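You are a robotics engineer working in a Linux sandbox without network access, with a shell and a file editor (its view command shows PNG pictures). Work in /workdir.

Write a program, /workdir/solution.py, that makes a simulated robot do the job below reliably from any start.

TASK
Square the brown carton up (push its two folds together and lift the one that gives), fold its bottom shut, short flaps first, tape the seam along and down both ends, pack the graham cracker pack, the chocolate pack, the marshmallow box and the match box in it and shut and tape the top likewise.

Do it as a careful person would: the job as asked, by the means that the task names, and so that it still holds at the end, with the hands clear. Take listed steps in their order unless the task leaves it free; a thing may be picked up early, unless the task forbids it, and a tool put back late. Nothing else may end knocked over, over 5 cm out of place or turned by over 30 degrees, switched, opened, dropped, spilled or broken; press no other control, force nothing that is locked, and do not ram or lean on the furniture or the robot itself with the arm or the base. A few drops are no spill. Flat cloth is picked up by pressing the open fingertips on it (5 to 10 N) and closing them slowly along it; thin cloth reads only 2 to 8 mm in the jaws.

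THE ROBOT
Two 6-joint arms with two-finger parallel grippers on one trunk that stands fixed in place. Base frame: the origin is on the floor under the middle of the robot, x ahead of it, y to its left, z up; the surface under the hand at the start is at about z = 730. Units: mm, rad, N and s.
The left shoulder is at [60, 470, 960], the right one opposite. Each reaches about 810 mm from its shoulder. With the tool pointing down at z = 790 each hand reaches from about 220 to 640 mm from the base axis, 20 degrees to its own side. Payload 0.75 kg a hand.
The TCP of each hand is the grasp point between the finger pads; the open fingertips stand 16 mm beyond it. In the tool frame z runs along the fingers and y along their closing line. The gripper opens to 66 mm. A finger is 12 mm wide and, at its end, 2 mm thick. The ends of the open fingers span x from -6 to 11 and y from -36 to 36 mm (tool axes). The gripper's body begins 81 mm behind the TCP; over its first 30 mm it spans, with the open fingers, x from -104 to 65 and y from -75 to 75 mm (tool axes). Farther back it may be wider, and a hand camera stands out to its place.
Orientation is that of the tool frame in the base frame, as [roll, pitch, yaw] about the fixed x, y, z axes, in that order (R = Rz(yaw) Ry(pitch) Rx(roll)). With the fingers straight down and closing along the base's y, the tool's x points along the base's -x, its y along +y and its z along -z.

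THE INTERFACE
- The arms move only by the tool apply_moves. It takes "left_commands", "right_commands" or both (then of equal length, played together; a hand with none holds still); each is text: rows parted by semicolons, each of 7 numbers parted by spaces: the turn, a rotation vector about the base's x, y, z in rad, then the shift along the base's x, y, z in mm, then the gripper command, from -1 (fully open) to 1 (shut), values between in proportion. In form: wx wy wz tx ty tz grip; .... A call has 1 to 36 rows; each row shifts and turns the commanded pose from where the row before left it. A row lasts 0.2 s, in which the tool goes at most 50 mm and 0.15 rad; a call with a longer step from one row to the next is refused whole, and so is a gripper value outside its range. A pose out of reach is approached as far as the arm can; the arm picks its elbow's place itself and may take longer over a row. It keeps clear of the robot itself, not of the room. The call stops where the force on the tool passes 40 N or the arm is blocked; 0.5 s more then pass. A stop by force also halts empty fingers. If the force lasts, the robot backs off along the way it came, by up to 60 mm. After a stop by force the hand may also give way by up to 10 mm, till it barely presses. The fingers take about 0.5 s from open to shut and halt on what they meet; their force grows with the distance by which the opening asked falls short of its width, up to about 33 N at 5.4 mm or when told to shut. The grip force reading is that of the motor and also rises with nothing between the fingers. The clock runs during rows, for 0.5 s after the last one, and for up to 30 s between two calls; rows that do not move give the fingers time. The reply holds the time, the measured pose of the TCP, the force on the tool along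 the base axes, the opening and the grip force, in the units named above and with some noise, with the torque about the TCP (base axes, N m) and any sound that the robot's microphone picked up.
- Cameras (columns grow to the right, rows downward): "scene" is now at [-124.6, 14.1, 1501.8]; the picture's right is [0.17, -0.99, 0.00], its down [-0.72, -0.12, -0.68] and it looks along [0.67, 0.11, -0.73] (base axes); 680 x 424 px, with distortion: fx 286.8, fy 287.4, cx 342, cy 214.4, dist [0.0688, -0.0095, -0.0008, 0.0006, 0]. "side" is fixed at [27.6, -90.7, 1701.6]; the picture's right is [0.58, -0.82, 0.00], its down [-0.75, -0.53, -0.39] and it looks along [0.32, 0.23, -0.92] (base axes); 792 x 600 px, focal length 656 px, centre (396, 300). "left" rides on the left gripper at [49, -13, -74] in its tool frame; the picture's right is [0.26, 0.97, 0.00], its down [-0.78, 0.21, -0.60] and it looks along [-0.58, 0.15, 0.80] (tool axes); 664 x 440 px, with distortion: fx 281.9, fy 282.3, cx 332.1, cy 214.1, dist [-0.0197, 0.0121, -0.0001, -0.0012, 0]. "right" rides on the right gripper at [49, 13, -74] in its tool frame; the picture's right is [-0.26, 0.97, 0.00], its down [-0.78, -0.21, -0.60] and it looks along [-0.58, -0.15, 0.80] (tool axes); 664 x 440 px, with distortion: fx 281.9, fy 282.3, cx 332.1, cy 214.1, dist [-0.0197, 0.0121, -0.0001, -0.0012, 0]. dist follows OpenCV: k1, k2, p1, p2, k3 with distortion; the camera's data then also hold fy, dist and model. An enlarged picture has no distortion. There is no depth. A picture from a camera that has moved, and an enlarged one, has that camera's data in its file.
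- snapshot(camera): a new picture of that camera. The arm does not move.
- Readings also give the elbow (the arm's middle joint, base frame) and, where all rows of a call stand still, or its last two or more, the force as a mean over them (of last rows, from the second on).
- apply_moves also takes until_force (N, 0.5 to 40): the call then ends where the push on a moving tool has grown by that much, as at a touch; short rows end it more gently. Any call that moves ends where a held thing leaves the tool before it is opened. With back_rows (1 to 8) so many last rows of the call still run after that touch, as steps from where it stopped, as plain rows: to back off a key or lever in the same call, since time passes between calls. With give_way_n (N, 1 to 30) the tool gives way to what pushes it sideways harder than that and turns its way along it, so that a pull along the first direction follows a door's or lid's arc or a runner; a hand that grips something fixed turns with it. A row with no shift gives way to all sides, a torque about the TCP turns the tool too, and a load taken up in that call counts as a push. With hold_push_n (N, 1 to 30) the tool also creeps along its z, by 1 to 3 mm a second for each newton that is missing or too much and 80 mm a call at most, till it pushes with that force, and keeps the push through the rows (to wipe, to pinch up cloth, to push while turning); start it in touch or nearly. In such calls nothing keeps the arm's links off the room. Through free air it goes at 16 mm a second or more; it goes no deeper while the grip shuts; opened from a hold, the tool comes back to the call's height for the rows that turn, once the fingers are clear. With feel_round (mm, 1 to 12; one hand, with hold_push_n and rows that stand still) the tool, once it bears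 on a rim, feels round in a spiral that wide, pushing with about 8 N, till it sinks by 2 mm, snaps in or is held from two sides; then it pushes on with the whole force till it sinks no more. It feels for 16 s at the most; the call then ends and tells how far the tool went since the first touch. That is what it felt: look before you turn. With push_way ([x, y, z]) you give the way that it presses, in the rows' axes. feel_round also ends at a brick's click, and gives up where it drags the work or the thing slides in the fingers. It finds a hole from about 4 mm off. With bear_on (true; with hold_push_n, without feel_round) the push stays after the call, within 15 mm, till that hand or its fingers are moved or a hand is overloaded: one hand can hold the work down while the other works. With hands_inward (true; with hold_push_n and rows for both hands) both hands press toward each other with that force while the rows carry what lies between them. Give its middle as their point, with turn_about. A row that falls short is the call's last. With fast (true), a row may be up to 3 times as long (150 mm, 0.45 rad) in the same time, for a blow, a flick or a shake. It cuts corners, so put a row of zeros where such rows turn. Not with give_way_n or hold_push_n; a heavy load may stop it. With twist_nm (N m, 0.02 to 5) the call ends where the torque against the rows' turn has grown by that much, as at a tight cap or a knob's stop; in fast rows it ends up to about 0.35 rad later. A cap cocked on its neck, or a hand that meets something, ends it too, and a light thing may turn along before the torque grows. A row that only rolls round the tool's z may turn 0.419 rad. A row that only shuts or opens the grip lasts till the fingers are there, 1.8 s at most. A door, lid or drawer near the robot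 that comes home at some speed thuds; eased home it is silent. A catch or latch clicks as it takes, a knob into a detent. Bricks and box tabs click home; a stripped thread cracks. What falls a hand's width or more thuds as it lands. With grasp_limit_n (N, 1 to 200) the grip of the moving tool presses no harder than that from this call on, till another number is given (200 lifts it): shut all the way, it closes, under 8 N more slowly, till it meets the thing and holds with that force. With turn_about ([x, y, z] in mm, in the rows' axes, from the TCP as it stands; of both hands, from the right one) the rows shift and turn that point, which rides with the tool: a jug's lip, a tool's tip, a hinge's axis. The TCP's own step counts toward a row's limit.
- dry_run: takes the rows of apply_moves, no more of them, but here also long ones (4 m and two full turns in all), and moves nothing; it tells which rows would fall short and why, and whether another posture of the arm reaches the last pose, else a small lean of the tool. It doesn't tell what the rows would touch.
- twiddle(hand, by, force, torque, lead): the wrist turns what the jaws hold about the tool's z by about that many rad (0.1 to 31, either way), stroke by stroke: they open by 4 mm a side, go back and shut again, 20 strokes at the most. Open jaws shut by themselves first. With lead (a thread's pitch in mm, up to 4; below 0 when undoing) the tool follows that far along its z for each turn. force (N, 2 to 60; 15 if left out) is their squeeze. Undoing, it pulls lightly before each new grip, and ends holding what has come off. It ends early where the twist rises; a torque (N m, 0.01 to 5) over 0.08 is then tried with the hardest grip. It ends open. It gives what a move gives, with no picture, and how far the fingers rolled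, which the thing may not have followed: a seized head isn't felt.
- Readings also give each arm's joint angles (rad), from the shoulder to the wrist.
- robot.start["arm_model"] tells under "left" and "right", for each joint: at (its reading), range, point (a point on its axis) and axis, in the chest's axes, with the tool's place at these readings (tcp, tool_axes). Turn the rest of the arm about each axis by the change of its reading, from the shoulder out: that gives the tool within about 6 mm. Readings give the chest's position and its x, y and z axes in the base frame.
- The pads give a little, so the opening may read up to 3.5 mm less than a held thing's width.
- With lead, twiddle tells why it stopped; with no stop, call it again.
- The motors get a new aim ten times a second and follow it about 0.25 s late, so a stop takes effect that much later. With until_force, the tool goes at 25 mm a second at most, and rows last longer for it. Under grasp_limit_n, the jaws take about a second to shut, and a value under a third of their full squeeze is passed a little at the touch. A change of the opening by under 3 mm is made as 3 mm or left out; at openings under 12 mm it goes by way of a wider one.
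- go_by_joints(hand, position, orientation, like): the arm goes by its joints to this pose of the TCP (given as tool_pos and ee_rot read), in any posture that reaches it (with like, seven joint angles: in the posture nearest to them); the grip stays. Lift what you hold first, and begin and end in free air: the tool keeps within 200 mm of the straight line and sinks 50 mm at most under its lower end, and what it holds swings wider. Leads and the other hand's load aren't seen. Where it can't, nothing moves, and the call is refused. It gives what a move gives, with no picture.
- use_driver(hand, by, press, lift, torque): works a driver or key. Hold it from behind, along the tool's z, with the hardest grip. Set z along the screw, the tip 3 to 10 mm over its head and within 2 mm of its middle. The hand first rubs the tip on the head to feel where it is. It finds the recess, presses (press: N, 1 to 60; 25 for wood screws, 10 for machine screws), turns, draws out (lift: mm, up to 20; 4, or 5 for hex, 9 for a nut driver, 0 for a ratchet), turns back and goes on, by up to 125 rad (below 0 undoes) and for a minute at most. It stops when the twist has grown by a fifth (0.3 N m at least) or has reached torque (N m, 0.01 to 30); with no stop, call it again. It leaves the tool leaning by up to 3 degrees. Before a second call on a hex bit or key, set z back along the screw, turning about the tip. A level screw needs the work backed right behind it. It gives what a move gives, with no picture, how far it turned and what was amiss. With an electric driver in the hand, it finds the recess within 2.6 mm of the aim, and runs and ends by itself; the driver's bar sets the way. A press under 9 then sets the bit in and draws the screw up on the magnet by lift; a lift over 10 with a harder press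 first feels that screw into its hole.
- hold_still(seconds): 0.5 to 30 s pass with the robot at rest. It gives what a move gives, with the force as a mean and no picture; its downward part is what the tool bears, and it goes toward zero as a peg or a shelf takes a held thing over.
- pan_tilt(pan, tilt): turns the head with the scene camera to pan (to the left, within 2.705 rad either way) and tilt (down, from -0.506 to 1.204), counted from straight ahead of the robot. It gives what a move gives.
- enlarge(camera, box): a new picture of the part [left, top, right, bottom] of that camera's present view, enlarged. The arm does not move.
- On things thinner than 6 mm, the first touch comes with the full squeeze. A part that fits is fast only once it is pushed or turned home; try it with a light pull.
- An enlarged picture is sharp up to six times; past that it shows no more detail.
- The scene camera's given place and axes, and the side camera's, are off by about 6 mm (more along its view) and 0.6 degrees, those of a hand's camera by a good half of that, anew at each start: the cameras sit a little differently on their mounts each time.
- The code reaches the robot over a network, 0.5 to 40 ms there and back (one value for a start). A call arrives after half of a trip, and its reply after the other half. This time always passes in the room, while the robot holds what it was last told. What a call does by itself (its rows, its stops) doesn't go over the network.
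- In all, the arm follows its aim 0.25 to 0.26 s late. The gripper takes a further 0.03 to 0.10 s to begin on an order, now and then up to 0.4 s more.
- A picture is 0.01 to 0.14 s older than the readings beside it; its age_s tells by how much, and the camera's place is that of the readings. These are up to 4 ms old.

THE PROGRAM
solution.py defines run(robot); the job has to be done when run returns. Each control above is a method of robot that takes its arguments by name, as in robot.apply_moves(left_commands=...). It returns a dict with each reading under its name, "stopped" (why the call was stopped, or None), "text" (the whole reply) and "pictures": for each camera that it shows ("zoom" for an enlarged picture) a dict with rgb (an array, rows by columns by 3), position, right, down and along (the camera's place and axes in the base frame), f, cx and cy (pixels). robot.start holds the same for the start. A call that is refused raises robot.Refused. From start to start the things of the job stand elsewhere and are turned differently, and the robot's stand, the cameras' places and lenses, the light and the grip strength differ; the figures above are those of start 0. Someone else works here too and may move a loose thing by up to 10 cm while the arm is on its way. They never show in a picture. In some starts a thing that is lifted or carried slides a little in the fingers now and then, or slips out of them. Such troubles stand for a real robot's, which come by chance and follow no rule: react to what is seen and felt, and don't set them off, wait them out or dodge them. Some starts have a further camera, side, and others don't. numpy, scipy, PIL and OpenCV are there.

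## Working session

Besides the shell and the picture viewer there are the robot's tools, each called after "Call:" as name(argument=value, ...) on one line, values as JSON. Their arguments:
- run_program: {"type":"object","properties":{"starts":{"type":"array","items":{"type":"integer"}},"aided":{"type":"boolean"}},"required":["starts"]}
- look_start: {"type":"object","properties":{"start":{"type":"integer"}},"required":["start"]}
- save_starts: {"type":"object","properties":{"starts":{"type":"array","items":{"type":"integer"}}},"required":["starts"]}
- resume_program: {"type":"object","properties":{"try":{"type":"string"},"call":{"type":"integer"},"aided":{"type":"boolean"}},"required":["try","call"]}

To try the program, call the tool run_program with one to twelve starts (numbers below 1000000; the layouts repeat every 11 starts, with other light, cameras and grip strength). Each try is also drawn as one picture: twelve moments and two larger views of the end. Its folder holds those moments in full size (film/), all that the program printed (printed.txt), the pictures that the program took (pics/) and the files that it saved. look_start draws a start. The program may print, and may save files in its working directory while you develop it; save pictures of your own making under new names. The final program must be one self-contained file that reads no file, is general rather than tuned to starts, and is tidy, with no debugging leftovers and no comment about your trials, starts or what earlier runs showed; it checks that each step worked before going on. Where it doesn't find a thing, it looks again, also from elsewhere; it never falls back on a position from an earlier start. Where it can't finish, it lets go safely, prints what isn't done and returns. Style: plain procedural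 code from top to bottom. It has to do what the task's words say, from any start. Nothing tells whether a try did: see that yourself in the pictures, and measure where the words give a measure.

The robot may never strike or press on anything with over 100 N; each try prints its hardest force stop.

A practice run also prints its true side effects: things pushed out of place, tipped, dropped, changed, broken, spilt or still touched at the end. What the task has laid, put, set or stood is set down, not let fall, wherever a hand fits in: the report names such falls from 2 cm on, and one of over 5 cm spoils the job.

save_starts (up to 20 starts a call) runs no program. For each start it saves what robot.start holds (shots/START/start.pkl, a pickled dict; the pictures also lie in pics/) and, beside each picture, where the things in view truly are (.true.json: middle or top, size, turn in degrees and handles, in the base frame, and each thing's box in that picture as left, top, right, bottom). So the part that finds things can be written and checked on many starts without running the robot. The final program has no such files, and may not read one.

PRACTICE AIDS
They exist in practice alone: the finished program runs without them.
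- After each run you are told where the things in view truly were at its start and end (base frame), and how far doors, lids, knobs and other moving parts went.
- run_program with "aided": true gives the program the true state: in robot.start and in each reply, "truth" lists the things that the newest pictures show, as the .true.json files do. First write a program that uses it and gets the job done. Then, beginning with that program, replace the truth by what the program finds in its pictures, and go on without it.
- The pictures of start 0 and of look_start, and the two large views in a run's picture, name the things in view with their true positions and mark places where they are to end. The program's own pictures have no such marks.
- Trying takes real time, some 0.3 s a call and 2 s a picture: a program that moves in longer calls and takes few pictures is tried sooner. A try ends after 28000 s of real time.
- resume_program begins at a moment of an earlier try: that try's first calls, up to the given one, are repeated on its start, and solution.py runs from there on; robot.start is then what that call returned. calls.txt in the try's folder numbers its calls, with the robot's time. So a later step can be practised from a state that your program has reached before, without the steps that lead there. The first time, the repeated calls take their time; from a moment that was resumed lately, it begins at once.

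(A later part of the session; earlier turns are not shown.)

Call:
run_program(starts=[112,113,114,115,116,117,118,119,120,121,122,123], aided=true)

```text
start 112: the program ran to its end; ended at 1606 s after 1027 calls; force stops 0; side effects: none; picture: runs/121_start112/film.png
truly, at the start (base frame, mm): brown carton middle [439.0, -80.0, 732.0], turned -119.0 degrees; graham cracker pack middle [489.0, 311.0, 750.0], turned 13.0 degrees; brown carton inside top [400.0, -59.0, 813.0], turned -119.0 degrees; chocolate pack middle [403.0, 165.0, 743.0], turned -96.0 degrees; marshmallow box middle [642.0, 262.0, 751.0], turned 76.0 degrees; match box middle [525.0, 90.0, 743.0], turned -6.0 degrees; brown carton back wall middle [363.0, -221.0, 741.0], turned to 178.0 degrees (shut 90.0, open 0.0); brown carton back bottom flap middle [283.0, -177.0, 741.0], turned to 0.0 degrees (shut 90.0, open 0.0); brown carton back top flap middle [443.0, -264.0, 741.0], turned to 0.0 degrees (shut 90.0, open 0.0); brown carton left wall middle [456.0, -49.0, 738.0], turned to 2.0 degrees (shut 90.0, open 0.0); brown carton right bottom flap middle [269.0, -210.0, 735.0], turned to -0.0 degrees (shut 90.0, open 0.0); brown carton front bottom flap middle [359.0, -36.0, 732.0], turned to 0.0 degrees (shut 90.0, open 0.0); brown carton front top flap middle [519.0, -124.0, 732.0], turned to 0.0 degrees (shut 90.0, open 0.0); brown carton left bottom flap middle [379.0, -7.0, 738.0], turned to 0.0 degrees (shut 90.0, open 0.0); brown carton left top flap middle [533.0, -91.0, 738.0], turned to 0.0 degrees (shut 90.0, open 0.0); red tape gun middle [464.0, -404.0, 759.0], turned 14.0 degrees
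truly, at the end (base frame, mm): brown carton middle [414.0, -44.0, 782.0], turned -11.0 degrees; graham cracker pack middle [404.0, -119.0, 753.0], turned -101.0 degrees; brown carton inside top [399.0, -124.0, 738.0], turned -11.0 degrees; chocolate pack middle [334.0, -114.0, 750.0], turned -102.0 degrees; marshmallow box middle [404.0, -121.0, 794.0], turned -102.0 degrees; match box middle [476.0, -132.0, 750.0], turned -102.0 degrees; red tape gun middle [463.0, -406.0, 759.0], turned 15.0 degrees; brown carton back wall middle [387.0, -205.0, 782.0], turned to 91.0 degrees (shut 90.0, open 0.0); brown carton back top flap middle [394.0, -165.0, 833.0], turned to 90.3 degrees (shut 90.0, open 0.0)
truly, parts that move: brown carton back wall turns from 90 (shut) to 0 (open) degrees: 178 at the start, 45 to 178 on the way, 91 at the end; brown carton back bottom flap turns from 90 (shut) to 0 (open) degrees: 0 at the start, -14.5 to 90.3 on the way, 90 at the end; brown carton back top flap turns from 90 (shut) to 0 (open) degrees: 0 at the start, -92 to 90.3 on the way, 90.3 at the end; brown carton left wall turns from 90 (shut) to 0 (open) degrees: 2 at the start, 2 to 135 on the way, 89 at the end; brown carton right bottom flap turns from 90 (shut) to 0 (open) degrees: -0 at the start, -0 to 142.9 on the way, 89.7 at the end; brown carton front bottom flap turns from 90 (shut) to 0 (open) degrees: 0 at the start, 0 to 90.3 on the way, 90 at the end; brown carton front top flap turns from 90 (shut) to 0 (open) degrees: 0 at the start, -88.4 to 90.3 on the way, 90.2 at the end; brown carton left bottom flap turns from 90 (shut) to 0 (open) degrees: 0 at the start, 0 to 143.8 on the way, 89.7 at the end
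Trying again, as the fingers missed their grip.

start 113: the program ran to its end; ended at 1445 s after 903 calls; force stops 0; side effects: none; picture: runs/121_start113/film.png
truly, at the start (base frame, mm): brown carton middle [389.0, -9.0, 732.0], turned -66.0 degrees; graham cracker pack middle [323.0, 296.0, 750.0], turned -99.0 degrees; brown carton inside top [348.0, -27.0, 813.0], turned -66.0 degrees; chocolate pack middle [413.0, 215.0, 743.0], turned -90.0 degrees; marshmallow box middle [534.0, 270.0, 751.0], turned -111.0 degrees; match box middle [585.0, 124.0, 743.0], turned 83.0 degrees; brown carton left bottom flap middle [295.0, -12.0, 738.0], turned to 0.0 degrees (shut 90.0, open 0.0); brown carton front bottom flap middle [305.0, -46.0, 732.0], turned to 0.0 degrees (shut 90.0, open 0.0); brown carton back bottom flap middle [371.0, -192.0, 741.0], turned to 0.0 degrees (shut 90.0, open 0.0); brown carton left wall middle [374.0, 23.0, 738.0], turned to 2.0 degrees (shut 90.0, open 0.0); brown carton back wall middle [454.0, -155.0, 741.0], turned to 178.0 degrees (shut 90.0, open 0.0); brown carton left top flap middle [454.0, 59.0, 738.0], turned to 0.0 degrees (shut 90.0, open 0.0); brown carton front top flap middle [472.0, 29.0, 732.0], turned to 0.0 degrees (shut 90.0, open 0.0); brown carton back top flap middle [538.0, -117.0, 741.0], turned to 0.0 degrees (shut 90.0, open 0.0)
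truly, at the end (base frame, mm): graham cracker pack middle [409.0, -128.0, 753.0], turned -100.0 degrees; brown carton inside top [407.0, -123.0, 738.0], turned -11.0 degrees; chocolate pack middle [344.0, -116.0, 750.0], turned -102.0 degrees; marshmallow box middle [410.0, -127.0, 794.0], turned -101.0 degrees; match box middle [478.0, -144.0, 750.0], turned 80.0 degrees; brown carton back wall middle [394.0, -204.0, 782.0], turned to 90.6 degrees (shut 90.0, open 0.0); brown carton back top flap middle [401.0, -164.0, 833.0], turned to 90.3 degrees (shut 90.0, open 0.0)
truly, parts that move: brown carton left bottom flap turns from 90 (shut) to 0 (open) degrees: 0 at the start, 0 to 144.4 on the way, 89.7 at the end; brown carton front bottom flap turns from 90 (shut) to 0 (open) degrees: 0 at the start, 0 to 90.3 on the way, 90 at the end; brown carton back bottom flap turns from 90 (shut) to 0 (open) degrees: 0 at the start, -15.5 to 90.3 on the way, 90 at the end; brown carton left wall turns from 90 (shut) to 0 (open) degrees: 2 at the start, 2 to 135 on the way, 89.4 at the end; brown carton back wall turns from 90 (shut) to 0 (open) degrees: 178 at the start, 45 to 178 on the way, 90.6 at the end; brown carton left top flap turns from 90 (shut) to 0 (open) degrees: 0 at the start, 0 to 143.4 on the way, 90 at the end; brown carton front top flap turns from 90 (shut) to 0 (open) degrees: 0 at the start, -94.4 to 90.3 on the way, 90.3 at the end; brown carton back top flap turns from 90 (shut) to 0 (open) degrees: 0 at the start, -88 to 90.3 on the way, 90.3 at the end

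start 114: the program ran to its end; ended at 1466 s after 923 calls; force stops 0; side effects: none; picture: runs/121_start114/film.png
truly, at the start (base frame, mm): brown carton middle [400.0, -4.0, 732.0], turned -88.0 degrees; graham cracker pack middle [306.0, 280.0, 750.0], turned -117.0 degrees; brown carton inside top [355.0, -5.0, 813.0], turned -88.0 degrees; chocolate pack middle [407.0, 206.0, 743.0], turned -97.0 degrees; marshmallow box middle [530.0, 290.0, 751.0], turned 20.0 degrees; match box middle [576.0, 170.0, 743.0], turned 37.0 degrees; brown carton left bottom flap middle [311.0, 28.0, 738.0], turned to 0.0 degrees (shut 90.0, open 0.0); brown carton front bottom flap middle [309.0, -7.0, 732.0], turned to 0.0 degrees (shut 90.0, open 0.0); brown carton left wall middle [399.0, 31.0, 738.0], turned to 2.0 degrees (shut 90.0, open 0.0); brown carton back bottom flap middle [315.0, -167.0, 741.0], turned to 0.0 degrees (shut 90.0, open 0.0); brown carton back wall middle [406.0, -163.0, 741.0], turned to 178.0 degrees (shut 90.0, open 0.0); brown carton left top flap middle [486.0, 35.0, 738.0], turned to 0.0 degrees (shut 90.0, open 0.0); brown carton front top flap middle [491.0, 0.0, 732.0], turned to 0.0 degrees (shut 90.0, open 0.0); brown carton back top flap middle [498.0, -160.0, 741.0], turned to 0.0 degrees (shut 90.0, open 0.0)
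truly, at the end (base frame, mm): brown carton middle [408.0, -39.0, 782.0], turned -11.0 degrees; graham cracker pack middle [394.0, -122.0, 753.0], turned -101.0 degrees; brown carton inside top [393.0, -120.0, 738.0], turned -11.0 degrees; chocolate pack middle [327.0, -112.0, 750.0], turned -101.0 degrees; marshmallow box middle [395.0, -113.0, 794.0], turned -99.0 degrees; match box middle [464.0, -123.0, 750.0], turned -101.0 degrees; red tape gun middle [534.0, -438.0, 759.0], turned -2.0 degrees; brown carton back wall middle [381.0, -201.0, 782.0], turned to 91.2 degrees (shut 90.0, open 0.0); brown carton back top flap middle [388.0, -161.0, 833.0], turned to 90.3 degrees (shut 90.0, open 0.0)
truly, parts that move: brown carton left bottom flap turns from 90 (shut) to 0 (open) degrees: 0 at the start, 0 to 144.4 on the way, 89.7 at the end; brown carton front bottom flap turns from 90 (shut) to 0 (open) degrees: 0 at the start, 0 to 90.3 on the way, 90 at the end; brown carton left wall turns from 90 (shut) to 0 (open) degrees: 2 at the start, 2 to 135 on the way, 88.8 at the end; brown carton back bottom flap turns from 90 (shut) to 0 (open) degrees: 0 at the start, -14.5 to 90.3 on the way, 90 at the end; brown carton back wall turns from 90 (shut) to 0 (open) degrees: 178 at the start, 45 to 178 on the way, 91.2 at the end; brown carton left top flap turns from 90 (shut) to 0 (open) degrees: 0 at the start, 0 to 142.6 on the way, 90 at the end; brown carton front top flap turns from 90 (shut) to 0 (open) degrees: 0 at the start, -89.7 to 90.3 on the way, 90.3 at the end; brown carton back top flap turns from 90 (shut) to 0 (open) degrees: 0 at the start, -94.4 to 90.3 on the way, 90.3 at the end

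start 115: the program ran to its end; ended at 1808 s after 1128 calls; force stops 0; side effects: none; picture: runs/121_start115/film.png
truly, at the start (base frame, mm): brown carton middle [420.0, 32.0, 732.0], turned -80.0 degrees; graham cracker pack middle [233.0, 279.0, 750.0], turned -79.0 degrees; brown carton inside top [376.0, 24.0, 813.0], turned -80.0 degrees; chocolate pack middle [334.0, 307.0, 743.0], turned -88.0 degrees; marshmallow box middle [490.0, 386.0, 751.0], turned -136.0 degrees; match box middle [454.0, 224.0, 743.0], turned 7.0 degrees; brown carton left bottom flap middle [328.0, 51.0, 738.0], turned to 0.0 degrees (shut 90.0, open 0.0); brown carton front bottom flap middle [330.0, 15.0, 732.0], turned to 0.0 degrees (shut 90.0, open 0.0); brown carton back bottom flap middle [359.0, -142.0, 741.0], turned to 0.0 degrees (shut 90.0, open 0.0); brown carton left wall middle [414.0, 66.0, 738.0], turned to 2.0 degrees (shut 90.0, open 0.0); brown carton back wall middle [449.0, -125.0, 741.0], turned to 178.0 degrees (shut 90.0, open 0.0); brown carton left top flap middle [500.0, 82.0, 738.0], turned to 0.0 degrees (shut 90.0, open 0.0); brown carton front top flap middle [510.0, 49.0, 732.0], turned to 0.0 degrees (shut 90.0, open 0.0); brown carton back top flap middle [539.0, -109.0, 741.0], turned to 0.0 degrees (shut 90.0, open 0.0)
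truly, at the end (base frame, mm): brown carton middle [438.0, -47.0, 782.0], turned -12.0 degrees; graham cracker pack middle [423.0, -132.0, 753.0], turned -102.0 degrees; chocolate pack middle [356.0, -111.0, 750.0], turned -101.0 degrees; marshmallow box middle [424.0, -132.0, 794.0], turned -101.0 degrees; match box middle [494.0, -140.0, 750.0], turned -100.0 degrees; red tape gun middle [438.0, -367.0, 759.0], turned 33.0 degrees; brown carton back wall middle [405.0, -207.0, 782.0], turned to 90.3 degrees (shut 90.0, open 0.0); brown carton back top flap middle [413.0, -168.0, 833.0], turned to 90.3 degrees (shut 90.0, open 0.0)
truly, parts that move: brown carton left bottom flap turns from 90 (shut) to 0 (open) degrees: 0 at the start, 0 to 144.2 on the way, 89.7 at the end; brown carton front bottom flap turns from 90 (shut) to 0 (open) degrees: 0 at the start, -0.1 to 90.3 on the way, 90 at the end; brown carton back bottom flap turns from 90 (shut) to 0 (open) degrees: 0 at the start, -14.7 to 90.3 on the way, 90 at the end; brown carton left wall turns from 90 (shut) to 0 (open) degrees: 2 at the start, 2 to 135 on the way, 89.7 at the end; brown carton back wall turns from 90 (shut) to 0 (open) degrees: 178 at the start, 45 to 178 on the way, 90.3 at the end; brown carton left top flap turns from 90 (shut) to 0 (open) degrees: 0 at the start, 0 to 142.7 on the way, 90 at the end; brown carton front top flap turns from 90 (shut) to 0 (open) degrees: 0 at the start, -92.3 to 90.3 on the way, 90.3 at the end; brown carton back top flap turns from 90 (shut) to 0 (open) degrees: 0 at the start, -94.3 to 90.3 on the way, 90.3 at the end
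Taping again, as a part of the seam is bare.
Taping again, as a part of the seam is bare.

start 116: the program ran to its end; ended at 1374 s after 856 calls; force stops 0; side effects: none; picture: runs/121_start116/film.png
truly, at the start (base frame, mm): brown carton middle [388.0, 40.0, 732.0], turned -88.0 degrees; graham cracker pack middle [253.0, 255.0, 750.0], turned -87.0 degrees; brown carton inside top [344.0, 39.0, 813.0], turned -88.0 degrees; chocolate pack middle [344.0, 247.0, 743.0], turned -94.0 degrees; marshmallow box middle [470.0, 338.0, 751.0], turned -94.0 degrees; match box middle [576.0, 254.0, 743.0], turned 98.0 degrees; brown carton back wall middle [393.0, -120.0, 741.0], turned to 178.0 degrees (shut 90.0, open 0.0); brown carton back bottom flap middle [302.0, -122.0, 741.0], turned to 0.0 degrees (shut 90.0, open 0.0); brown carton front bottom flap middle [297.0, 38.0, 732.0], turned to 0.0 degrees (shut 90.0, open 0.0); brown carton left wall middle [387.0, 75.0, 738.0], turned to 2.0 degrees (shut 90.0, open 0.0); brown carton left bottom flap middle [300.0, 73.0, 738.0], turned to 0.0 degrees (shut 90.0, open 0.0); brown carton back top flap middle [484.0, -117.0, 741.0], turned to 0.0 degrees (shut 90.0, open 0.0); brown carton front top flap middle [480.0, 43.0, 732.0], turned to 0.0 degrees (shut 90.0, open 0.0); brown carton left top flap middle [475.0, 78.0, 738.0], turned to 0.0 degrees (shut 90.0, open 0.0); red tape gun middle [417.0, -351.0, 759.0], turned 33.0 degrees; leaflet middle [698.0, -171.0, 863.0], turned -89.0 degrees
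truly, at the end (base frame, mm): brown carton middle [413.0, -41.0, 782.0], turned -12.0 degrees; graham cracker pack middle [401.0, -125.0, 753.0], turned -101.0 degrees; brown carton inside top [397.0, -121.0, 738.0], turned -12.0 degrees; chocolate pack middle [334.0, -105.0, 750.0], turned -103.0 degrees; marshmallow box middle [400.0, -126.0, 794.0], turned -101.0 degrees; match box middle [470.0, -137.0, 750.0], turned 80.0 degrees; red tape gun middle [415.0, -350.0, 759.0], turned 33.0 degrees; brown carton back wall middle [383.0, -202.0, 782.0], turned to 91.2 degrees (shut 90.0, open 0.0)
truly, parts that move: brown carton back wall turns from 90 (shut) to 0 (open) degrees: 178 at the start, 45 to 178 on the way, 91.2 at the end; brown carton back bottom flap turns from 90 (shut) to 0 (open) degrees: 0 at the start, -14.8 to 90.3 on the way, 90 at the end; brown carton front bottom flap turns from 90 (shut) to 0 (open) degrees: 0 at the start, 0 to 90.3 on the way, 90 at the end; brown carton left wall turns from 90 (shut) to 0 (open) degrees: 2 at the start, 2 to 135 on the way, 88.8 at the end; brown carton left bottom flap turns from 90 (shut) to 0 (open) degrees: 0 at the start, 0 to 144.2 on the way, 89.7 at the end; brown carton back top flap turns from 90 (shut) to 0 (open) degrees: 0 at the start, -89.7 to 90.3 on the way, 90.3 at the end; brown carton front top flap turns from 90 (shut) to 0 (open) degrees: 0 at the start, -89.9 to 90.3 on the way, 90.3 at the end; brown carton left top flap turns from 90 (shut) to 0 (open) degrees: 0 at the start, 0 to 142.7 on the way, 90 at the end

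start 117: the program ran to its end; ended at 1427 s after 885 calls; force stops 0; side effects: none; picture: runs/121_start117/film.png
truly, at the start (base frame, mm): brown carton middle [434.0, 16.0, 732.0], turned -99.0 degrees; graham cracker pack middle [288.0, 284.0, 750.0], turned -83.0 degrees; brown carton inside top [390.0, 23.0, 813.0], turned -99.0 degrees; chocolate pack middle [395.0, 224.0, 743.0], turned -94.0 degrees; marshmallow box middle [477.0, 292.0, 751.0], turned 84.0 degrees; match box middle [597.0, 215.0, 743.0], turned 84.0 degrees; brown carton front bottom flap middle [343.0, 31.0, 732.0], turned to 0.0 degrees (shut 90.0, open 0.0); brown carton left bottom flap middle [353.0, 65.0, 738.0], turned to 0.0 degrees (shut 90.0, open 0.0); brown carton back bottom flap middle [318.0, -127.0, 741.0], turned to 0.0 degrees (shut 90.0, open 0.0); brown carton left wall middle [439.0, 51.0, 738.0], turned to 2.0 degrees (shut 90.0, open 0.0); brown carton back wall middle [408.0, -142.0, 741.0], turned to 178.0 degrees (shut 90.0, open 0.0); brown carton right bottom flap middle [316.0, -162.0, 735.0], turned to -0.0 degrees (shut 90.0, open 0.0); brown carton left top flap middle [525.0, 37.0, 738.0], turned to 0.0 degrees (shut 90.0, open 0.0); brown carton front top flap middle [524.0, 2.0, 732.0], turned to 0.0 degrees (shut 90.0, open 0.0); brown carton back top flap middle [498.0, -156.0, 741.0], turned to 0.0 degrees (shut 90.0, open 0.0)
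truly, at the end (base frame, mm): brown carton middle [414.0, -41.0, 782.0], turned -11.0 degrees; graham cracker pack middle [394.0, -131.0, 753.0], turned -101.0 degrees; brown carton inside top [398.0, -121.0, 738.0], turned -11.0 degrees; chocolate pack middle [328.0, -116.0, 750.0], turned -103.0 degrees; marshmallow box middle [401.0, -121.0, 794.0], turned 79.0 degrees; match box middle [465.0, -134.0, 750.0], turned 81.0 degrees; red tape gun middle [495.0, -418.0, 759.0], turned 6.0 degrees; brown carton back wall middle [382.0, -202.0, 782.0], turned to 89.8 degrees (shut 90.0, open 0.0)
truly, parts that move: brown carton front bottom flap turns from 90 (shut) to 0 (open) degrees: 0 at the start, 0 to 90.3 on the way, 90 at the end; brown carton left bottom flap turns from 90 (shut) to 0 (open) degrees: 0 at the start, 0 to 143.5 on the way, 89.7 at the end; brown carton back bottom flap turns from 90 (shut) to 0 (open) degrees: 0 at the start, -14.8 to 90.3 on the way, 90 at the end; brown carton left wall turns from 90 (shut) to 0 (open) degrees: 2 at the start, 2 to 135 on the way, 90.2 at the end; brown carton back wall turns from 90 (shut) to 0 (open) degrees: 178 at the start, 45 to 178 on the way, 89.8 at the end; brown carton right bottom flap turns from 90 (shut) to 0 (open) degrees: -0 at the start, -0 to 142.7 on the way, 89.7 at the end; brown carton left top flap turns from 90 (shut) to 0 (open) degrees: 0 at the start, 0 to 143 on the way, 90 at the end; brown carton front top flap turns from 90 (shut) to 0 (open) degrees: 0 at the start, -90.1 to 90.3 on the way, 90.3 at the end

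start 118: the program ran to its end; ended at 1403 s after 862 calls; force stops 0; side effects: none; picture: runs/121_start118/film.png
truly, at the start (base frame, mm): brown carton middle [370.0, 19.0, 732.0], turned -68.0 degrees; graham cracker pack middle [284.0, 259.0, 750.0], turned -86.0 degrees; brown carton inside top [329.0, 2.0, 813.0], turned -68.0 degrees; chocolate pack middle [372.0, 323.0, 743.0], turned -87.0 degrees; marshmallow box middle [504.0, 303.0, 751.0], turned -97.0 degrees; match box middle [601.0, 321.0, 743.0], turned -47.0 degrees; brown carton left bottom flap middle [276.0, 18.0, 738.0], turned to 0.0 degrees (shut 90.0, open 0.0); brown carton front bottom flap middle [286.0, -16.0, 732.0], turned to 0.0 degrees (shut 90.0, open 0.0); brown carton left wall middle [357.0, 51.0, 738.0], turned to 2.0 degrees (shut 90.0, open 0.0); brown carton back bottom flap middle [347.0, -164.0, 741.0], turned to 0.0 degrees (shut 90.0, open 0.0); brown carton back wall middle [431.0, -129.0, 741.0], turned to 178.0 degrees (shut 90.0, open 0.0); brown carton left top flap middle [438.0, 85.0, 738.0], turned to 0.0 degrees (shut 90.0, open 0.0); brown carton front top flap middle [455.0, 54.0, 732.0], turned to 0.0 degrees (shut 90.0, open 0.0); brown carton back top flap middle [516.0, -94.0, 741.0], turned to 0.0 degrees (shut 90.0, open 0.0)
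truly, at the end (base frame, mm): brown carton middle [417.0, -46.0, 782.0], turned -10.0 degrees; graham cracker pack middle [405.0, -125.0, 753.0], turned -99.0 degrees; brown carton inside top [403.0, -127.0, 738.0], turned -10.0 degrees; chocolate pack middle [339.0, -107.0, 750.0], turned -98.0 degrees; marshmallow box middle [404.0, -129.0, 794.0], turned -100.0 degrees; match box middle [476.0, -130.0, 750.0], turned -101.0 degrees; red tape gun middle [413.0, -387.0, 759.0], turned -8.0 degrees; brown carton back wall middle [389.0, -207.0, 782.0], turned to 90.0 degrees (shut 90.0, open 0.0); brown carton back top flap middle [396.0, -167.0, 833.0], turned to 90.3 degrees (shut 90.0, open 0.0)
truly, parts that move: brown carton left bottom flap turns from 90 (shut) to 0 (open) degrees: 0 at the start, 0 to 144.1 on the way, 89.7 at the end; brown carton front bottom flap turns from 90 (shut) to 0 (open) degrees: 0 at the start, 0 to 90.3 on the way, 90 at the end; brown carton left wall turns from 90 (shut) to 0 (open) degrees: 2 at the start, 2 to 135 on the way, 90 at the end; brown carton back bottom flap turns from 90 (shut) to 0 (open) degrees: 0 at the start, -14.3 to 90.3 on the way, 90 at the end; brown carton back wall turns from 90 (shut) to 0 (open) degrees: 178 at the start, 45 to 178 on the way, 90 at the end; brown carton left top flap turns from 90 (shut) to 0 (open) degrees: 0 at the start, 0 to 142.6 on the way, 90 at the end; brown carton front top flap turns from 90 (shut) to 0 (open) degrees: 0 at the start, -92.3 to 90.3 on the way, 90.3 at the end; brown carton back top flap turns from 90 (shut) to 0 (open) degrees: 0 at the start, -92.3 to 90.3 on the way, 90.3 at the end
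Trying again, as a thing is not where it was.

start 119: the program ran to its end; ended at 1410 s after 881 calls; force stops 0; side effects: none; picture: runs/121_start119/film.png
truly, at the start (base frame, mm): brown carton middle [338.0, 14.0, 732.0], turned -93.0 degrees; graham cracker pack middle [296.0, 313.0, 750.0], turned 79.0 degrees; brown carton inside top [294.0, 17.0, 813.0], turned -93.0 degrees; chocolate pack middle [377.0, 244.0, 743.0], turned -89.0 degrees; marshmallow box middle [545.0, 270.0, 751.0], turned -63.0 degrees; match box middle [540.0, 73.0, 743.0], turned 76.0 degrees; brown carton front bottom flap middle [247.0, 19.0, 732.0], turned to 0.0 degrees (shut 90.0, open 0.0); brown carton left bottom flap middle [253.0, 54.0, 738.0], turned to 0.0 degrees (shut 90.0, open 0.0); brown carton left wall middle [340.0, 49.0, 738.0], turned to 2.0 degrees (shut 90.0, open 0.0); brown carton back wall middle [329.0, -146.0, 741.0], turned to 178.0 degrees (shut 90.0, open 0.0); brown carton back bottom flap middle [238.0, -140.0, 741.0], turned to 0.0 degrees (shut 90.0, open 0.0); brown carton right bottom flap middle [240.0, -175.0, 735.0], turned to -0.0 degrees (shut 90.0, open 0.0); brown carton right wall middle [327.0, -181.0, 735.0], turned to 2.0 degrees (shut 90.0, open 0.0); brown carton left top flap middle [428.0, 44.0, 738.0], turned to 0.0 degrees (shut 90.0, open 0.0); brown carton front top flap middle [430.0, 9.0, 732.0], turned to 0.0 degrees (shut 90.0, open 0.0); brown carton back top flap middle [420.0, -151.0, 741.0], turned to 0.0 degrees (shut 90.0, open 0.0)
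truly, at the end (base frame, mm): brown carton middle [418.0, -33.0, 782.0], turned -11.0 degrees; graham cracker pack middle [403.0, -121.0, 753.0], turned 79.0 degrees; brown carton inside top [402.0, -114.0, 738.0], turned -11.0 degrees; chocolate pack middle [340.0, -88.0, 750.0], turned -103.0 degrees; marshmallow box middle [406.0, -110.0, 794.0], turned -101.0 degrees; match box middle [473.0, -125.0, 750.0], turned -101.0 degrees; red tape gun middle [510.0, -471.0, 759.0], turned 6.0 degrees; brown carton back wall middle [386.0, -194.0, 782.0], turned to 89.9 degrees (shut 90.0, open 0.0)
truly, parts that move: brown carton front bottom flap turns from 90 (shut) to 0 (open) degrees: 0 at the start, 0 to 90.3 on the way, 90 at the end; brown carton left bottom flap turns from 90 (shut) to 0 (open) degrees: 0 at the start, 0 to 143.8 on the way, 89.7 at the end; brown carton left wall turns from 90 (shut) to 0 (open) degrees: 2 at the start, 2 to 135 on the way, 90.1 at the end; brown carton back wall turns from 90 (shut) to 0 (open) degrees: 178 at the start, 45 to 178 on the way, 89.9 at the end; brown carton back bottom flap turns from 90 (shut) to 0 (open) degrees: 0 at the start, -14.9 to 90.3 on the way, 90 at the end; brown carton right bottom flap turns from 90 (shut) to 0 (open) degrees: -0 at the start, -0 to 143.5 on the way, 89.7 at the end; brown carton right wall turns from 90 (shut) to 0 (open) degrees: 2 at the start, 2 to 135 on the way, 90.1 at the end; brown carton left top flap turns from 90 (shut) to 0 (open) degrees: 0 at the start, 0 to 142.9 on the way, 90 at the end

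start 120: the program ran to its end; ended at 1425 s after 892 calls; force stops 0; side effects: none; picture: runs/121_start120/film.png
truly, at the start (base frame, mm): brown carton middle [460.0, 10.0, 732.0], turned -90.0 degrees; graham cracker pack middle [320.0, 268.0, 750.0], turned 77.0 degrees; brown carton inside top [415.0, 10.0, 813.0], turned -90.0 degrees; chocolate pack middle [426.0, 298.0, 743.0], turned 97.0 degrees; marshmallow box middle [516.0, 245.0, 751.0], turned -89.0 degrees; match box middle [670.0, 260.0, 743.0], turned 36.0 degrees; brown carton front bottom flap middle [369.0, 10.0, 732.0], turned to 0.0 degrees (shut 90.0, open 0.0); brown carton left bottom flap middle [373.0, 45.0, 738.0], turned to 0.0 degrees (shut 90.0, open 0.0); brown carton back bottom flap middle [369.0, -150.0, 741.0], turned to 0.0 degrees (shut 90.0, open 0.0); brown carton left wall middle [460.0, 45.0, 738.0], turned to 2.0 degrees (shut 90.0, open 0.0); brown carton right bottom flap middle [373.0, -185.0, 735.0], turned to -0.0 degrees (shut 90.0, open 0.0); brown carton back wall middle [460.0, -150.0, 741.0], turned to 178.0 degrees (shut 90.0, open 0.0); brown carton front top flap middle [551.0, 10.0, 732.0], turned to 0.0 degrees (shut 90.0, open 0.0); brown carton left top flap middle [547.0, 45.0, 738.0], turned to 0.0 degrees (shut 90.0, open 0.0); brown carton back top flap middle [551.0, -150.0, 741.0], turned to 0.0 degrees (shut 90.0, open 0.0); red tape gun middle [474.0, -416.0, 759.0], turned 10.0 degrees
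truly, at the end (base frame, mm): brown carton middle [417.0, -38.0, 782.0], turned -12.0 degrees; graham cracker pack middle [401.0, -128.0, 753.0], turned 77.0 degrees; brown carton inside top [401.0, -118.0, 738.0], turned -12.0 degrees; chocolate pack middle [337.0, -100.0, 750.0], turned 78.0 degrees; marshmallow box middle [402.0, -126.0, 794.0], turned -102.0 degrees; match box middle [472.0, -133.0, 750.0], turned -103.0 degrees; red tape gun middle [475.0, -416.0, 759.0], turned 11.0 degrees; brown carton back wall middle [383.0, -198.0, 782.0], turned to 89.7 degrees (shut 90.0, open 0.0); brown carton back top flap middle [391.0, -158.0, 833.0], turned to 90.3 degrees (shut 90.0, open 0.0)
truly, parts that move: brown carton front bottom flap turns from 90 (shut) to 0 (open) degrees: 0 at the start, 0 to 90.3 on the way, 90 at the end; brown carton left bottom flap turns from 90 (shut) to 0 (open) degrees: 0 at the start, 0 to 143.8 on the way, 89.7 at the end; brown carton back bottom flap turns from 90 (shut) to 0 (open) degrees: 0 at the start, -14.4 to 90.3 on the way, 90 at the end; brown carton left wall turns from 90 (shut) to 0 (open) degrees: 2 at the start, 2 to 135 on the way, 90.3 at the end; brown carton right bottom flap turns from 90 (shut) to 0 (open) degrees: -0 at the start, -0 to 143 on the way, 89.7 at the end; brown carton back wall turns from 90 (shut) to 0 (open) degrees: 178 at the start, 45 to 178 on the way, 89.7 at the end; brown carton front top flap turns from 90 (shut) to 0 (open) degrees: 0 at the start, -88.3 to 90.3 on the way, 90.2 at the end; brown carton left top flap turns from 90 (shut) to 0 (open) degrees: 0 at the start, 0 to 143.3 on the way, 90 at the end

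start 121: the program ran to its end; ended at 1479 s after 915 calls; force stops 0; side effects: none; picture: runs/121_start121/film.png
truly, at the start (base frame, mm): brown carton middle [384.0, -29.0, 732.0], turned -94.0 degrees; graham cracker pack middle [295.0, 337.0, 750.0], turned -72.0 degrees; brown carton inside top [340.0, -26.0, 813.0], turned -94.0 degrees; chocolate pack middle [383.0, 172.0, 743.0], turned -79.0 degrees; marshmallow box middle [476.0, 308.0, 751.0], turned -150.0 degrees; match box middle [539.0, 140.0, 743.0], turned 140.0 degrees; brown carton left wall middle [386.0, 6.0, 738.0], turned to 2.0 degrees (shut 90.0, open 0.0); brown carton left bottom flap middle [299.0, 12.0, 738.0], turned to 0.0 degrees (shut 90.0, open 0.0); brown carton front bottom flap middle [293.0, -23.0, 732.0], turned to 0.0 degrees (shut 90.0, open 0.0); brown carton left top flap middle [474.0, 0.0, 738.0], turned to 0.0 degrees (shut 90.0, open 0.0); brown carton front top flap middle [475.0, -35.0, 732.0], turned to 0.0 degrees (shut 90.0, open 0.0); brown carton back wall middle [373.0, -188.0, 741.0], turned to 178.0 degrees (shut 90.0, open 0.0); brown carton back bottom flap middle [282.0, -182.0, 741.0], turned to 0.0 degrees (shut 90.0, open 0.0); brown carton back top flap middle [464.0, -195.0, 741.0], turned to 0.0 degrees (shut 90.0, open 0.0); leaflet middle [728.0, -8.0, 863.0], turned -90.0 degrees
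truly, at the end (base frame, mm): brown carton middle [413.0, -40.0, 782.0], turned -13.0 degrees; graham cracker pack middle [397.0, -127.0, 753.0], turned -103.0 degrees; chocolate pack middle [332.0, -109.0, 750.0], turned -102.0 degrees; marshmallow box middle [399.0, -119.0, 794.0], turned 78.0 degrees; match box middle [468.0, -133.0, 750.0], turned 77.0 degrees; red tape gun middle [475.0, -449.0, 759.0], turned 16.0 degrees; brown carton back wall middle [378.0, -200.0, 782.0], turned to 90.5 degrees (shut 90.0, open 0.0)
truly, parts that move: brown carton left wall turns from 90 (shut) to 0 (open) degrees: 2 at the start, 2 to 135 on the way, 89.5 at the end; brown carton left bottom flap turns from 90 (shut) to 0 (open) degrees: 0 at the start, 0 to 143.5 on the way, 89.7 at the end; brown carton front bottom flap turns from 90 (shut) to 0 (open) degrees: 0 at the start, 0 to 90.3 on the way, 90 at the end; brown carton left top flap turns from 90 (shut) to 0 (open) degrees: 0 at the start, 0 to 142.6 on the way, 90 at the end; brown carton front top flap turns from 90 (shut) to 0 (open) degrees: 0 at the start, -89.5 to 90.3 on the way, 90.2 at the end; brown carton back wall turns from 90 (shut) to 0 (open) degrees: 178 at the start, 45 to 178 on the way, 90.5 at the end; brown carton back bottom flap turns from 90 (shut) to 0 (open) degrees: 0 at the start, -14.4 to 90.3 on the way, 90 at the end; brown carton back top flap turns from 90 (shut) to 0 (open) degrees: 0 at the start, -92.2 to 90.3 on the way, 90.3 at the end

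start 122: the program ran to its end; ended at 1467 s after 921 calls; force stops 0; side effects: none; picture: runs/121_start122/film.png
truly, at the start (base frame, mm): brown carton middle [377.0, 23.0, 732.0], turned -57.0 degrees; graham cracker pack middle [358.0, 307.0, 750.0], turned 100.0 degrees; brown carton inside top [339.0, -1.0, 813.0], turned -57.0 degrees; chocolate pack middle [549.0, 248.0, 743.0], turned -86.0 degrees; marshmallow box middle [448.0, 300.0, 751.0], turned -83.0 degrees; match box middle [658.0, 205.0, 743.0], turned 140.0 degrees; brown carton front bottom flap middle [300.0, -26.0, 732.0], turned to 0.0 degrees (shut 90.0, open 0.0); brown carton left bottom flap middle [284.0, 5.0, 738.0], turned to 0.0 degrees (shut 90.0, open 0.0); brown carton left wall middle [358.0, 53.0, 738.0], turned to 2.0 degrees (shut 90.0, open 0.0); brown carton back bottom flap middle [387.0, -161.0, 741.0], turned to 0.0 degrees (shut 90.0, open 0.0); brown carton back wall middle [463.0, -111.0, 741.0], turned to 178.0 degrees (shut 90.0, open 0.0); brown carton left top flap middle [431.0, 100.0, 738.0], turned to 0.0 degrees (shut 90.0, open 0.0); brown carton front top flap middle [453.0, 73.0, 732.0], turned to 0.0 degrees (shut 90.0, open 0.0); brown carton back top flap middle [540.0, -62.0, 741.0], turned to 0.0 degrees (shut 90.0, open 0.0); red tape gun middle [410.0, -370.0, 759.0], turned 13.0 degrees
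truly, at the end (base frame, mm): brown carton middle [416.0, -43.0, 782.0], turned -11.0 degrees; graham cracker pack middle [403.0, -125.0, 753.0], turned 79.0 degrees; brown carton inside top [400.0, -123.0, 738.0], turned -11.0 degrees; chocolate pack middle [336.0, -102.0, 750.0], turned -102.0 degrees; marshmallow box middle [403.0, -123.0, 794.0], turned -100.0 degrees; match box middle [469.0, -136.0, 750.0], turned 79.0 degrees; red tape gun middle [408.0, -367.0, 759.0], turned 15.0 degrees; brown carton back wall middle [385.0, -203.0, 782.0], turned to 90.1 degrees (shut 90.0, open 0.0); brown carton back top flap middle [393.0, -163.0, 833.0], turned to 90.3 degrees (shut 90.0, open 0.0)
truly, parts that move: brown carton front bottom flap turns from 90 (shut) to 0 (open) degrees: 0 at the start, 0 to 90.3 on the way, 90 at the end; brown carton left bottom flap turns from 90 (shut) to 0 (open) degrees: 0 at the start, 0 to 143.4 on the way, 89.7 at the end; brown carton left wall turns from 90 (shut) to 0 (open) degrees: 2 at the start, 2 to 135 on the way, 89.9 at the end; brown carton back bottom flap turns from 90 (shut) to 0 (open) degrees: 0 at the start, -15.2 to 90.3 on the way, 90 at the end; brown carton back wall turns from 90 (shut) to 0 (open) degrees: 178 at the start, 45 to 178 on the way, 90.1 at the end; brown carton left top flap turns from 90 (shut) to 0 (open) degrees: 0 at the start, 0 to 142.8 on the way, 90.1 at the end; brown carton front top flap turns from 90 (shut) to 0 (open) degrees: 0 at the start, -91.9 to 90.3 on the way, 90.3 at the end; brown carton back top flap turns from 90 (shut) to 0 (open) degrees: 0 at the start, -96.4 to 90.3 on the way, 90.3 at the end

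start 123: the program ran to its end; ended at 1583 s after 1034 calls; force stops 0; side effects: none; picture: runs/121_start123/film.png
truly, at the start (base frame, mm): brown carton middle [439.0, -80.0, 732.0], turned -119.0 degrees; graham cracker pack middle [489.0, 311.0, 750.0], turned 13.0 degrees; brown carton inside top [400.0, -59.0, 813.0], turned -119.0 degrees; chocolate pack middle [403.0, 165.0, 743.0], turned -96.0 degrees; marshmallow box middle [642.0, 262.0, 751.0], turned 76.0 degrees; match box middle [525.0, 90.0, 743.0], turned -6.0 degrees; brown carton back bottom flap middle [283.0, -177.0, 741.0], turned to 0.0 degrees (shut 90.0, open 0.0); brown carton right bottom flap middle [269.0, -210.0, 735.0], turned to -0.0 degrees (shut 90.0, open 0.0); brown carton front bottom flap middle [359.0, -36.0, 732.0], turned to 0.0 degrees (shut 90.0, open 0.0); brown carton left bottom flap middle [379.0, -7.0, 738.0], turned to 0.0 degrees (shut 90.0, open 0.0); brown carton back wall middle [363.0, -221.0, 741.0], turned to 178.0 degrees (shut 90.0, open 0.0); brown carton left wall middle [456.0, -49.0, 738.0], turned to 2.0 degrees (shut 90.0, open 0.0); brown carton back top flap middle [443.0, -264.0, 741.0], turned to 0.0 degrees (shut 90.0, open 0.0); brown carton front top flap middle [519.0, -124.0, 732.0], turned to 0.0 degrees (shut 90.0, open 0.0); brown carton left top flap middle [533.0, -91.0, 738.0], turned to 0.0 degrees (shut 90.0, open 0.0)
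truly, at the end (base frame, mm): brown carton middle [417.0, -37.0, 782.0], turned -12.0 degrees; graham cracker pack middle [402.0, -118.0, 753.0], turned -102.0 degrees; brown carton inside top [400.0, -117.0, 738.0], turned -12.0 degrees; chocolate pack middle [332.0, -114.0, 750.0], turned -101.0 degrees; marshmallow box middle [401.0, -111.0, 794.0], turned -102.0 degrees; match box middle [470.0, -126.0, 750.0], turned -102.0 degrees; red tape gun middle [466.0, -402.0, 759.0], turned 16.0 degrees; brown carton back wall middle [384.0, -198.0, 782.0], turned to 90.0 degrees (shut 90.0, open 0.0)
truly, parts that move: brown carton back bottom flap turns from 90 (shut) to 0 (open) degrees: 0 at the start, -15.3 to 90.3 on the way, 90 at the end; brown carton right bottom flap turns from 90 (shut) to 0 (open) degrees: -0 at the start, -0 to 144.2 on the way, 89.7 at the end; brown carton front bottom flap turns from 90 (shut) to 0 (open) degrees: 0 at the start, 0 to 90.3 on the way, 90 at the end; brown carton left bottom flap turns from 90 (shut) to 0 (open) degrees: 0 at the start, 0 to 143.7 on the way, 89.7 at the end; brown carton back wall turns from 90 (shut) to 0 (open) degrees: 178 at the start, 45 to 178 on the way, 90 at the end; brown carton left wall turns from 90 (shut) to 0 (open) degrees: 2 at the start, 2 to 135 on the way, 90 at the end; brown carton back top flap turns from 90 (shut) to 0 (open) degrees: 0 at the start, -93.8 to 90.3 on the way, 90.3 at the end; brown carton front top flap turns from 90 (shut) to 0 (open) degrees: 0 at the start, -91.8 to 90.3 on the way, 90.3 at the end
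Trying again, as a thing is not where it was.
```

```bash
cd /workdir && ls runs | tail -30 && python3 dev/tapestat.py 121 2>&1 | tail -60
```

```text
112_start10
112_start2
112_start3
112_start4
112_start5
112_start6
112_start66
112_start7
112_start8
112_start9
113_start4
114_start4
115_start4
116_start4
117_start4
118_start1
119_start1
120_start2
121_start112
121_start113
121_start114
121_start115
121_start116
121_start117
121_start118
121_start119
121_start120
121_start121
121_start122
121_start123
21_112 dn s1.0 p3r u y+3 z-9/-6 q-0.83 R2| s-1.0 d-1r t y-3 z9/11 q-0.16 R3| t y+1 z6/11 q-0.73 R8| p4r d y+3 z-41/-57 q0.84 R1| 
21_112 up s0.2 p4r u y+4 z-9/-7 q-0.90 R1| s-1.8 d-1r t y+2 z9/11 q-0.07 R3| t y+3 z9/11 q-0.52 R8| p7r d y+3 z-37/-54 q1.20 R2S| 
21_113 dn s-2.2 p4 u y+4 z-9/-13 q-0.84 R2| s-4.2 d5 t y+1 z16/11 q-0.15 R4| t y-2 z15/12 q-0.68 R8| p2r d y-5 z-43/-61 q0.92 R1| 
21_113 up s-1.8 p4r u y+1 z-11/-9 q-0.83 R2S| s-4.2 d-1r t y-2 z9/12 q-0.05 R3| t y-5 z10/11 q-0.42 R8| p5r d y+0 z-40/-53 q0.85 R3S| 
21_114 dn s-1.2 p2r u y-3 z-10/-7 q-0.75 R2| s-2.8 d-1r t y-1 z10/11 q-0.14 R3| t y+3 z8/11 q-0.72 R8| p5r d y-5 z-41/-55 q0.92 R1| 
21_114 up s-0.8 p3r u y+4 z-8/-6 q-0.84 R2| s-2.2 d-1r t y+1 z11/11 q-0.19 R3| t y+2 z9/12 q-0.54 R8| p6r d y+4 z-39/-51 q0.86 R1| 
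21_115 dn s-5.2 p2r u y-4 z-8/-5 q-0.79 R1| s-6.2 d-1r t y-7 z10/12 q-0.18 R3| t y-8 z11/12 q-0.53 R8| p6r d y-8 z-38/-56 q1.06 R1| 
21_115 up s-2.8 p3r u y-4 z-12/-11 q-0.87 R3S| s-4.0 d-1r t y-6 z11/12 q-0.19 R3| t y-11 z10/13 q-0.76 R8| p7 d y-15 z-38/-56 q1.05 R0| BARE
21_115 up s-2.2 p3r u y-1 z-13/-9 q-0.94 R2| s-4.2 d-3r t y-6 z9/12 q-0.25 R3| t y-7 z8/11 q-0.62 R8| p7 d y-15 z-39/-54 q1.24 R0| BARE
21_115 up s-2.5 p4r u y+1 z-12/-9 q-0.92 R2| s-4.8 d-4r t y-3 z10/13 q-0.27 R3| t y-7 z8/12 q-0.87 R8| p3r d y-1 z-47/-64 q1.19 R2S| 
21_116 dn s-0.2 p2r u y-4 z-10/-7 q-0.75 R2| s-1.2 d-1r t y-0 z9/11 q-0.17 R3| t y-1 z7/11 q-0.66 R8| p4r d y+1 z-40/-52 q0.79 R1| 
21_116 up s-0.8 p3r u y+0 z-11/-7 q-0.89 R2| s-2.2 d-4r t y-2 z7/11 q-0.15 R3| t y+0 z6/12 q-0.59 R8| p5r d y+2 z-42/-53 q0.89 R1| 
21_117 dn s1.5 p3r u y-1 z-6/-2 q-0.85 R2| s0.5 d-1 t y+2 z9/12 q-0.11 R4| t y+1 z6/12 q-0.73 R8| p5r d y+1 z-43/-55 q0.94 R1| 
21_117 up s2.2 p2 u y-2 z-10/-6 q-0.90 R2| s1.5 d-1r t y+2 z8/12 q-0.01 R3| t y+3 z8/12 q-0.29 R8| p6r d y+4 z-40/-49 q1.13 R1| 
21_118 dn s-0.2 p4 u y+3 z-8/-8 q-0.95 R2| s-2.5 d2r t y-0 z11/11 q-0.12 R3| t y+1 z9/12 q-0.72 R8| p4r d y+1 z-41/-54 q0.92 R1| 
21_118 up s0.2 p3r u y-4 z-12/-11 q-0.86 R2S| s-1.0 d-1r t y+2 z10/11 q-0.15 R3| t y-2 z9/11 q-0.50 R8| p5r d y+4 z-41/-52 q0.98 R2| 
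21_119 dn s1.2 p2r u y+2 z-8/-6 q-0.79 R1| s-0.8 d-1rr t y-1 z9/11 q-0.13 R3| t y+1 z7/11 q-0.71 R8| p4r d y+2 z-43/-55 q0.94 R1| 
21_119 up s2.0 p3r u y+1 z-10/-9 q-0.84 R2| s-0.2 d5r t y+0 z14/11 q-0.09 R3| t y+3 z13/11 q-0.49 R8| p3r d y+1 z-41/-56 q1.10 R2S| 
21_120 dn s0.8 p2r u y-0 z-11/-9 q-0.92 R2| s-0.8 d-1r t y+0 z9/11 q-0.17 R3| t y+2 z6/11 q-0.78 R8| p5r d y+3 z-43/-57 q0.90 R1| 
21_120 up s0.5 p3r u y+3 z-10/-8 q-0.89 R2| s-1.5 d-1r t y-0 z9/11 q-0.16 R3| t y+4 z9/11 q-0.62 R8| p5r d y-0 z-44/-58 q1.15 R2S| 
21_121 dn s2.8 p5 u y-0 z-12/-10 q-0.78 R2| s0.2 d-1r t y-1 z10/12 q-0.24 R3| t y-1 z4/11 q-0.73 R7| p4r d y+0 z-44/-59 q0.82 R2| 
21_121 up s4.0 p5r u y+1 z-9/-9 q-0.85 R2| s1.8 d2r t y-1 z12/12 q-0.12 R3| t y-3 z10/11 q-0.48 R8| p4r d y+1 z-42/-57 q1.10 R2S| 
21_122 dn s3.2 p5 u y+0 z-10/-10 q-0.89 R2| s0.8 d2r t y-3 z11/11 q-0.10 R3| t y-4 z9/11 q-0.44 R8| p5r d y-5 z-41/-55 q0.82 R1| 
21_122 up s-0.2 p4r u y-1 z-11/-10 q-0.95 R2S| s-1.8 d-1r t y-1 z10/11 q-0.19 R3| t y-2 z7/11 q-0.60 R8| p5r d y-5 z-43/-55 q1.17 R2S| 
21_123 dn s0.5 p3 u y+1 z-11/-8 q-0.95 R2| s-1.8 d-1r t y-1 z9/11 q-0.10 R3| t y-0 z7/11 q-0.73 R8| p4r d y-1 z-43/-59 q0.97 R1| 
21_123 up s0.8 p2r u y-1 z-9/-6 q-0.86 R2| s0.0 d-1r t y-2 z9/11 q-0.05 R3| t y-1 z9/11 q-0.36 R8| p5r d y-1 z-42/-54 q1.22 R2S| 
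```

```bash
cd /workdir && grep -l -E "FAILED|TROUBLE" runs/121_*/log.txt; grep -E "FAILED|TROUBLE" runs/121_*/log.txt | cut -c1-250; for d in runs/121_*; do echo "== $d"; cat $d/printed.txt | head -20; done
```

```text
runs/121_start112/log.txt
runs/121_start115/log.txt
runs/121_start118/log.txt
runs/121_start123/log.txt
runs/121_start112/log.txt:   TROUBLE Trouble('the fingers missed their grip') need:126 < take:878 < relay:1002 < fetch:1017
runs/121_start115/log.txt:   TROUBLE Trouble('a part of the seam is bare') need:126
runs/121_start115/log.txt:   TROUBLE Trouble('a part of the seam is bare') need:126
runs/121_start118/log.txt:   TROUBLE Trouble('a thing is not where it was') need:126 < take:870 < stow:1913
runs/121_start123/log.txt:   TROUBLE Trouble('a thing is not where it was') need:126 < take:870 < relay:1002 < fetch:1017
== runs/121_start112
Trying again, as the fingers missed their grip.
== runs/121_start113
== runs/121_start114
== runs/121_start115
Taping again, as a part of the seam is bare.
Taping again, as a part of the seam is bare.
== runs/121_start116
== runs/121_start117
== runs/121_start118
Trying again, as a thing is not where it was.
== runs/121_start119
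== runs/121_start120
== runs/121_start121
== runs/121_start122
== runs/121_start123
Trying again, as a thing is not where it was.
```

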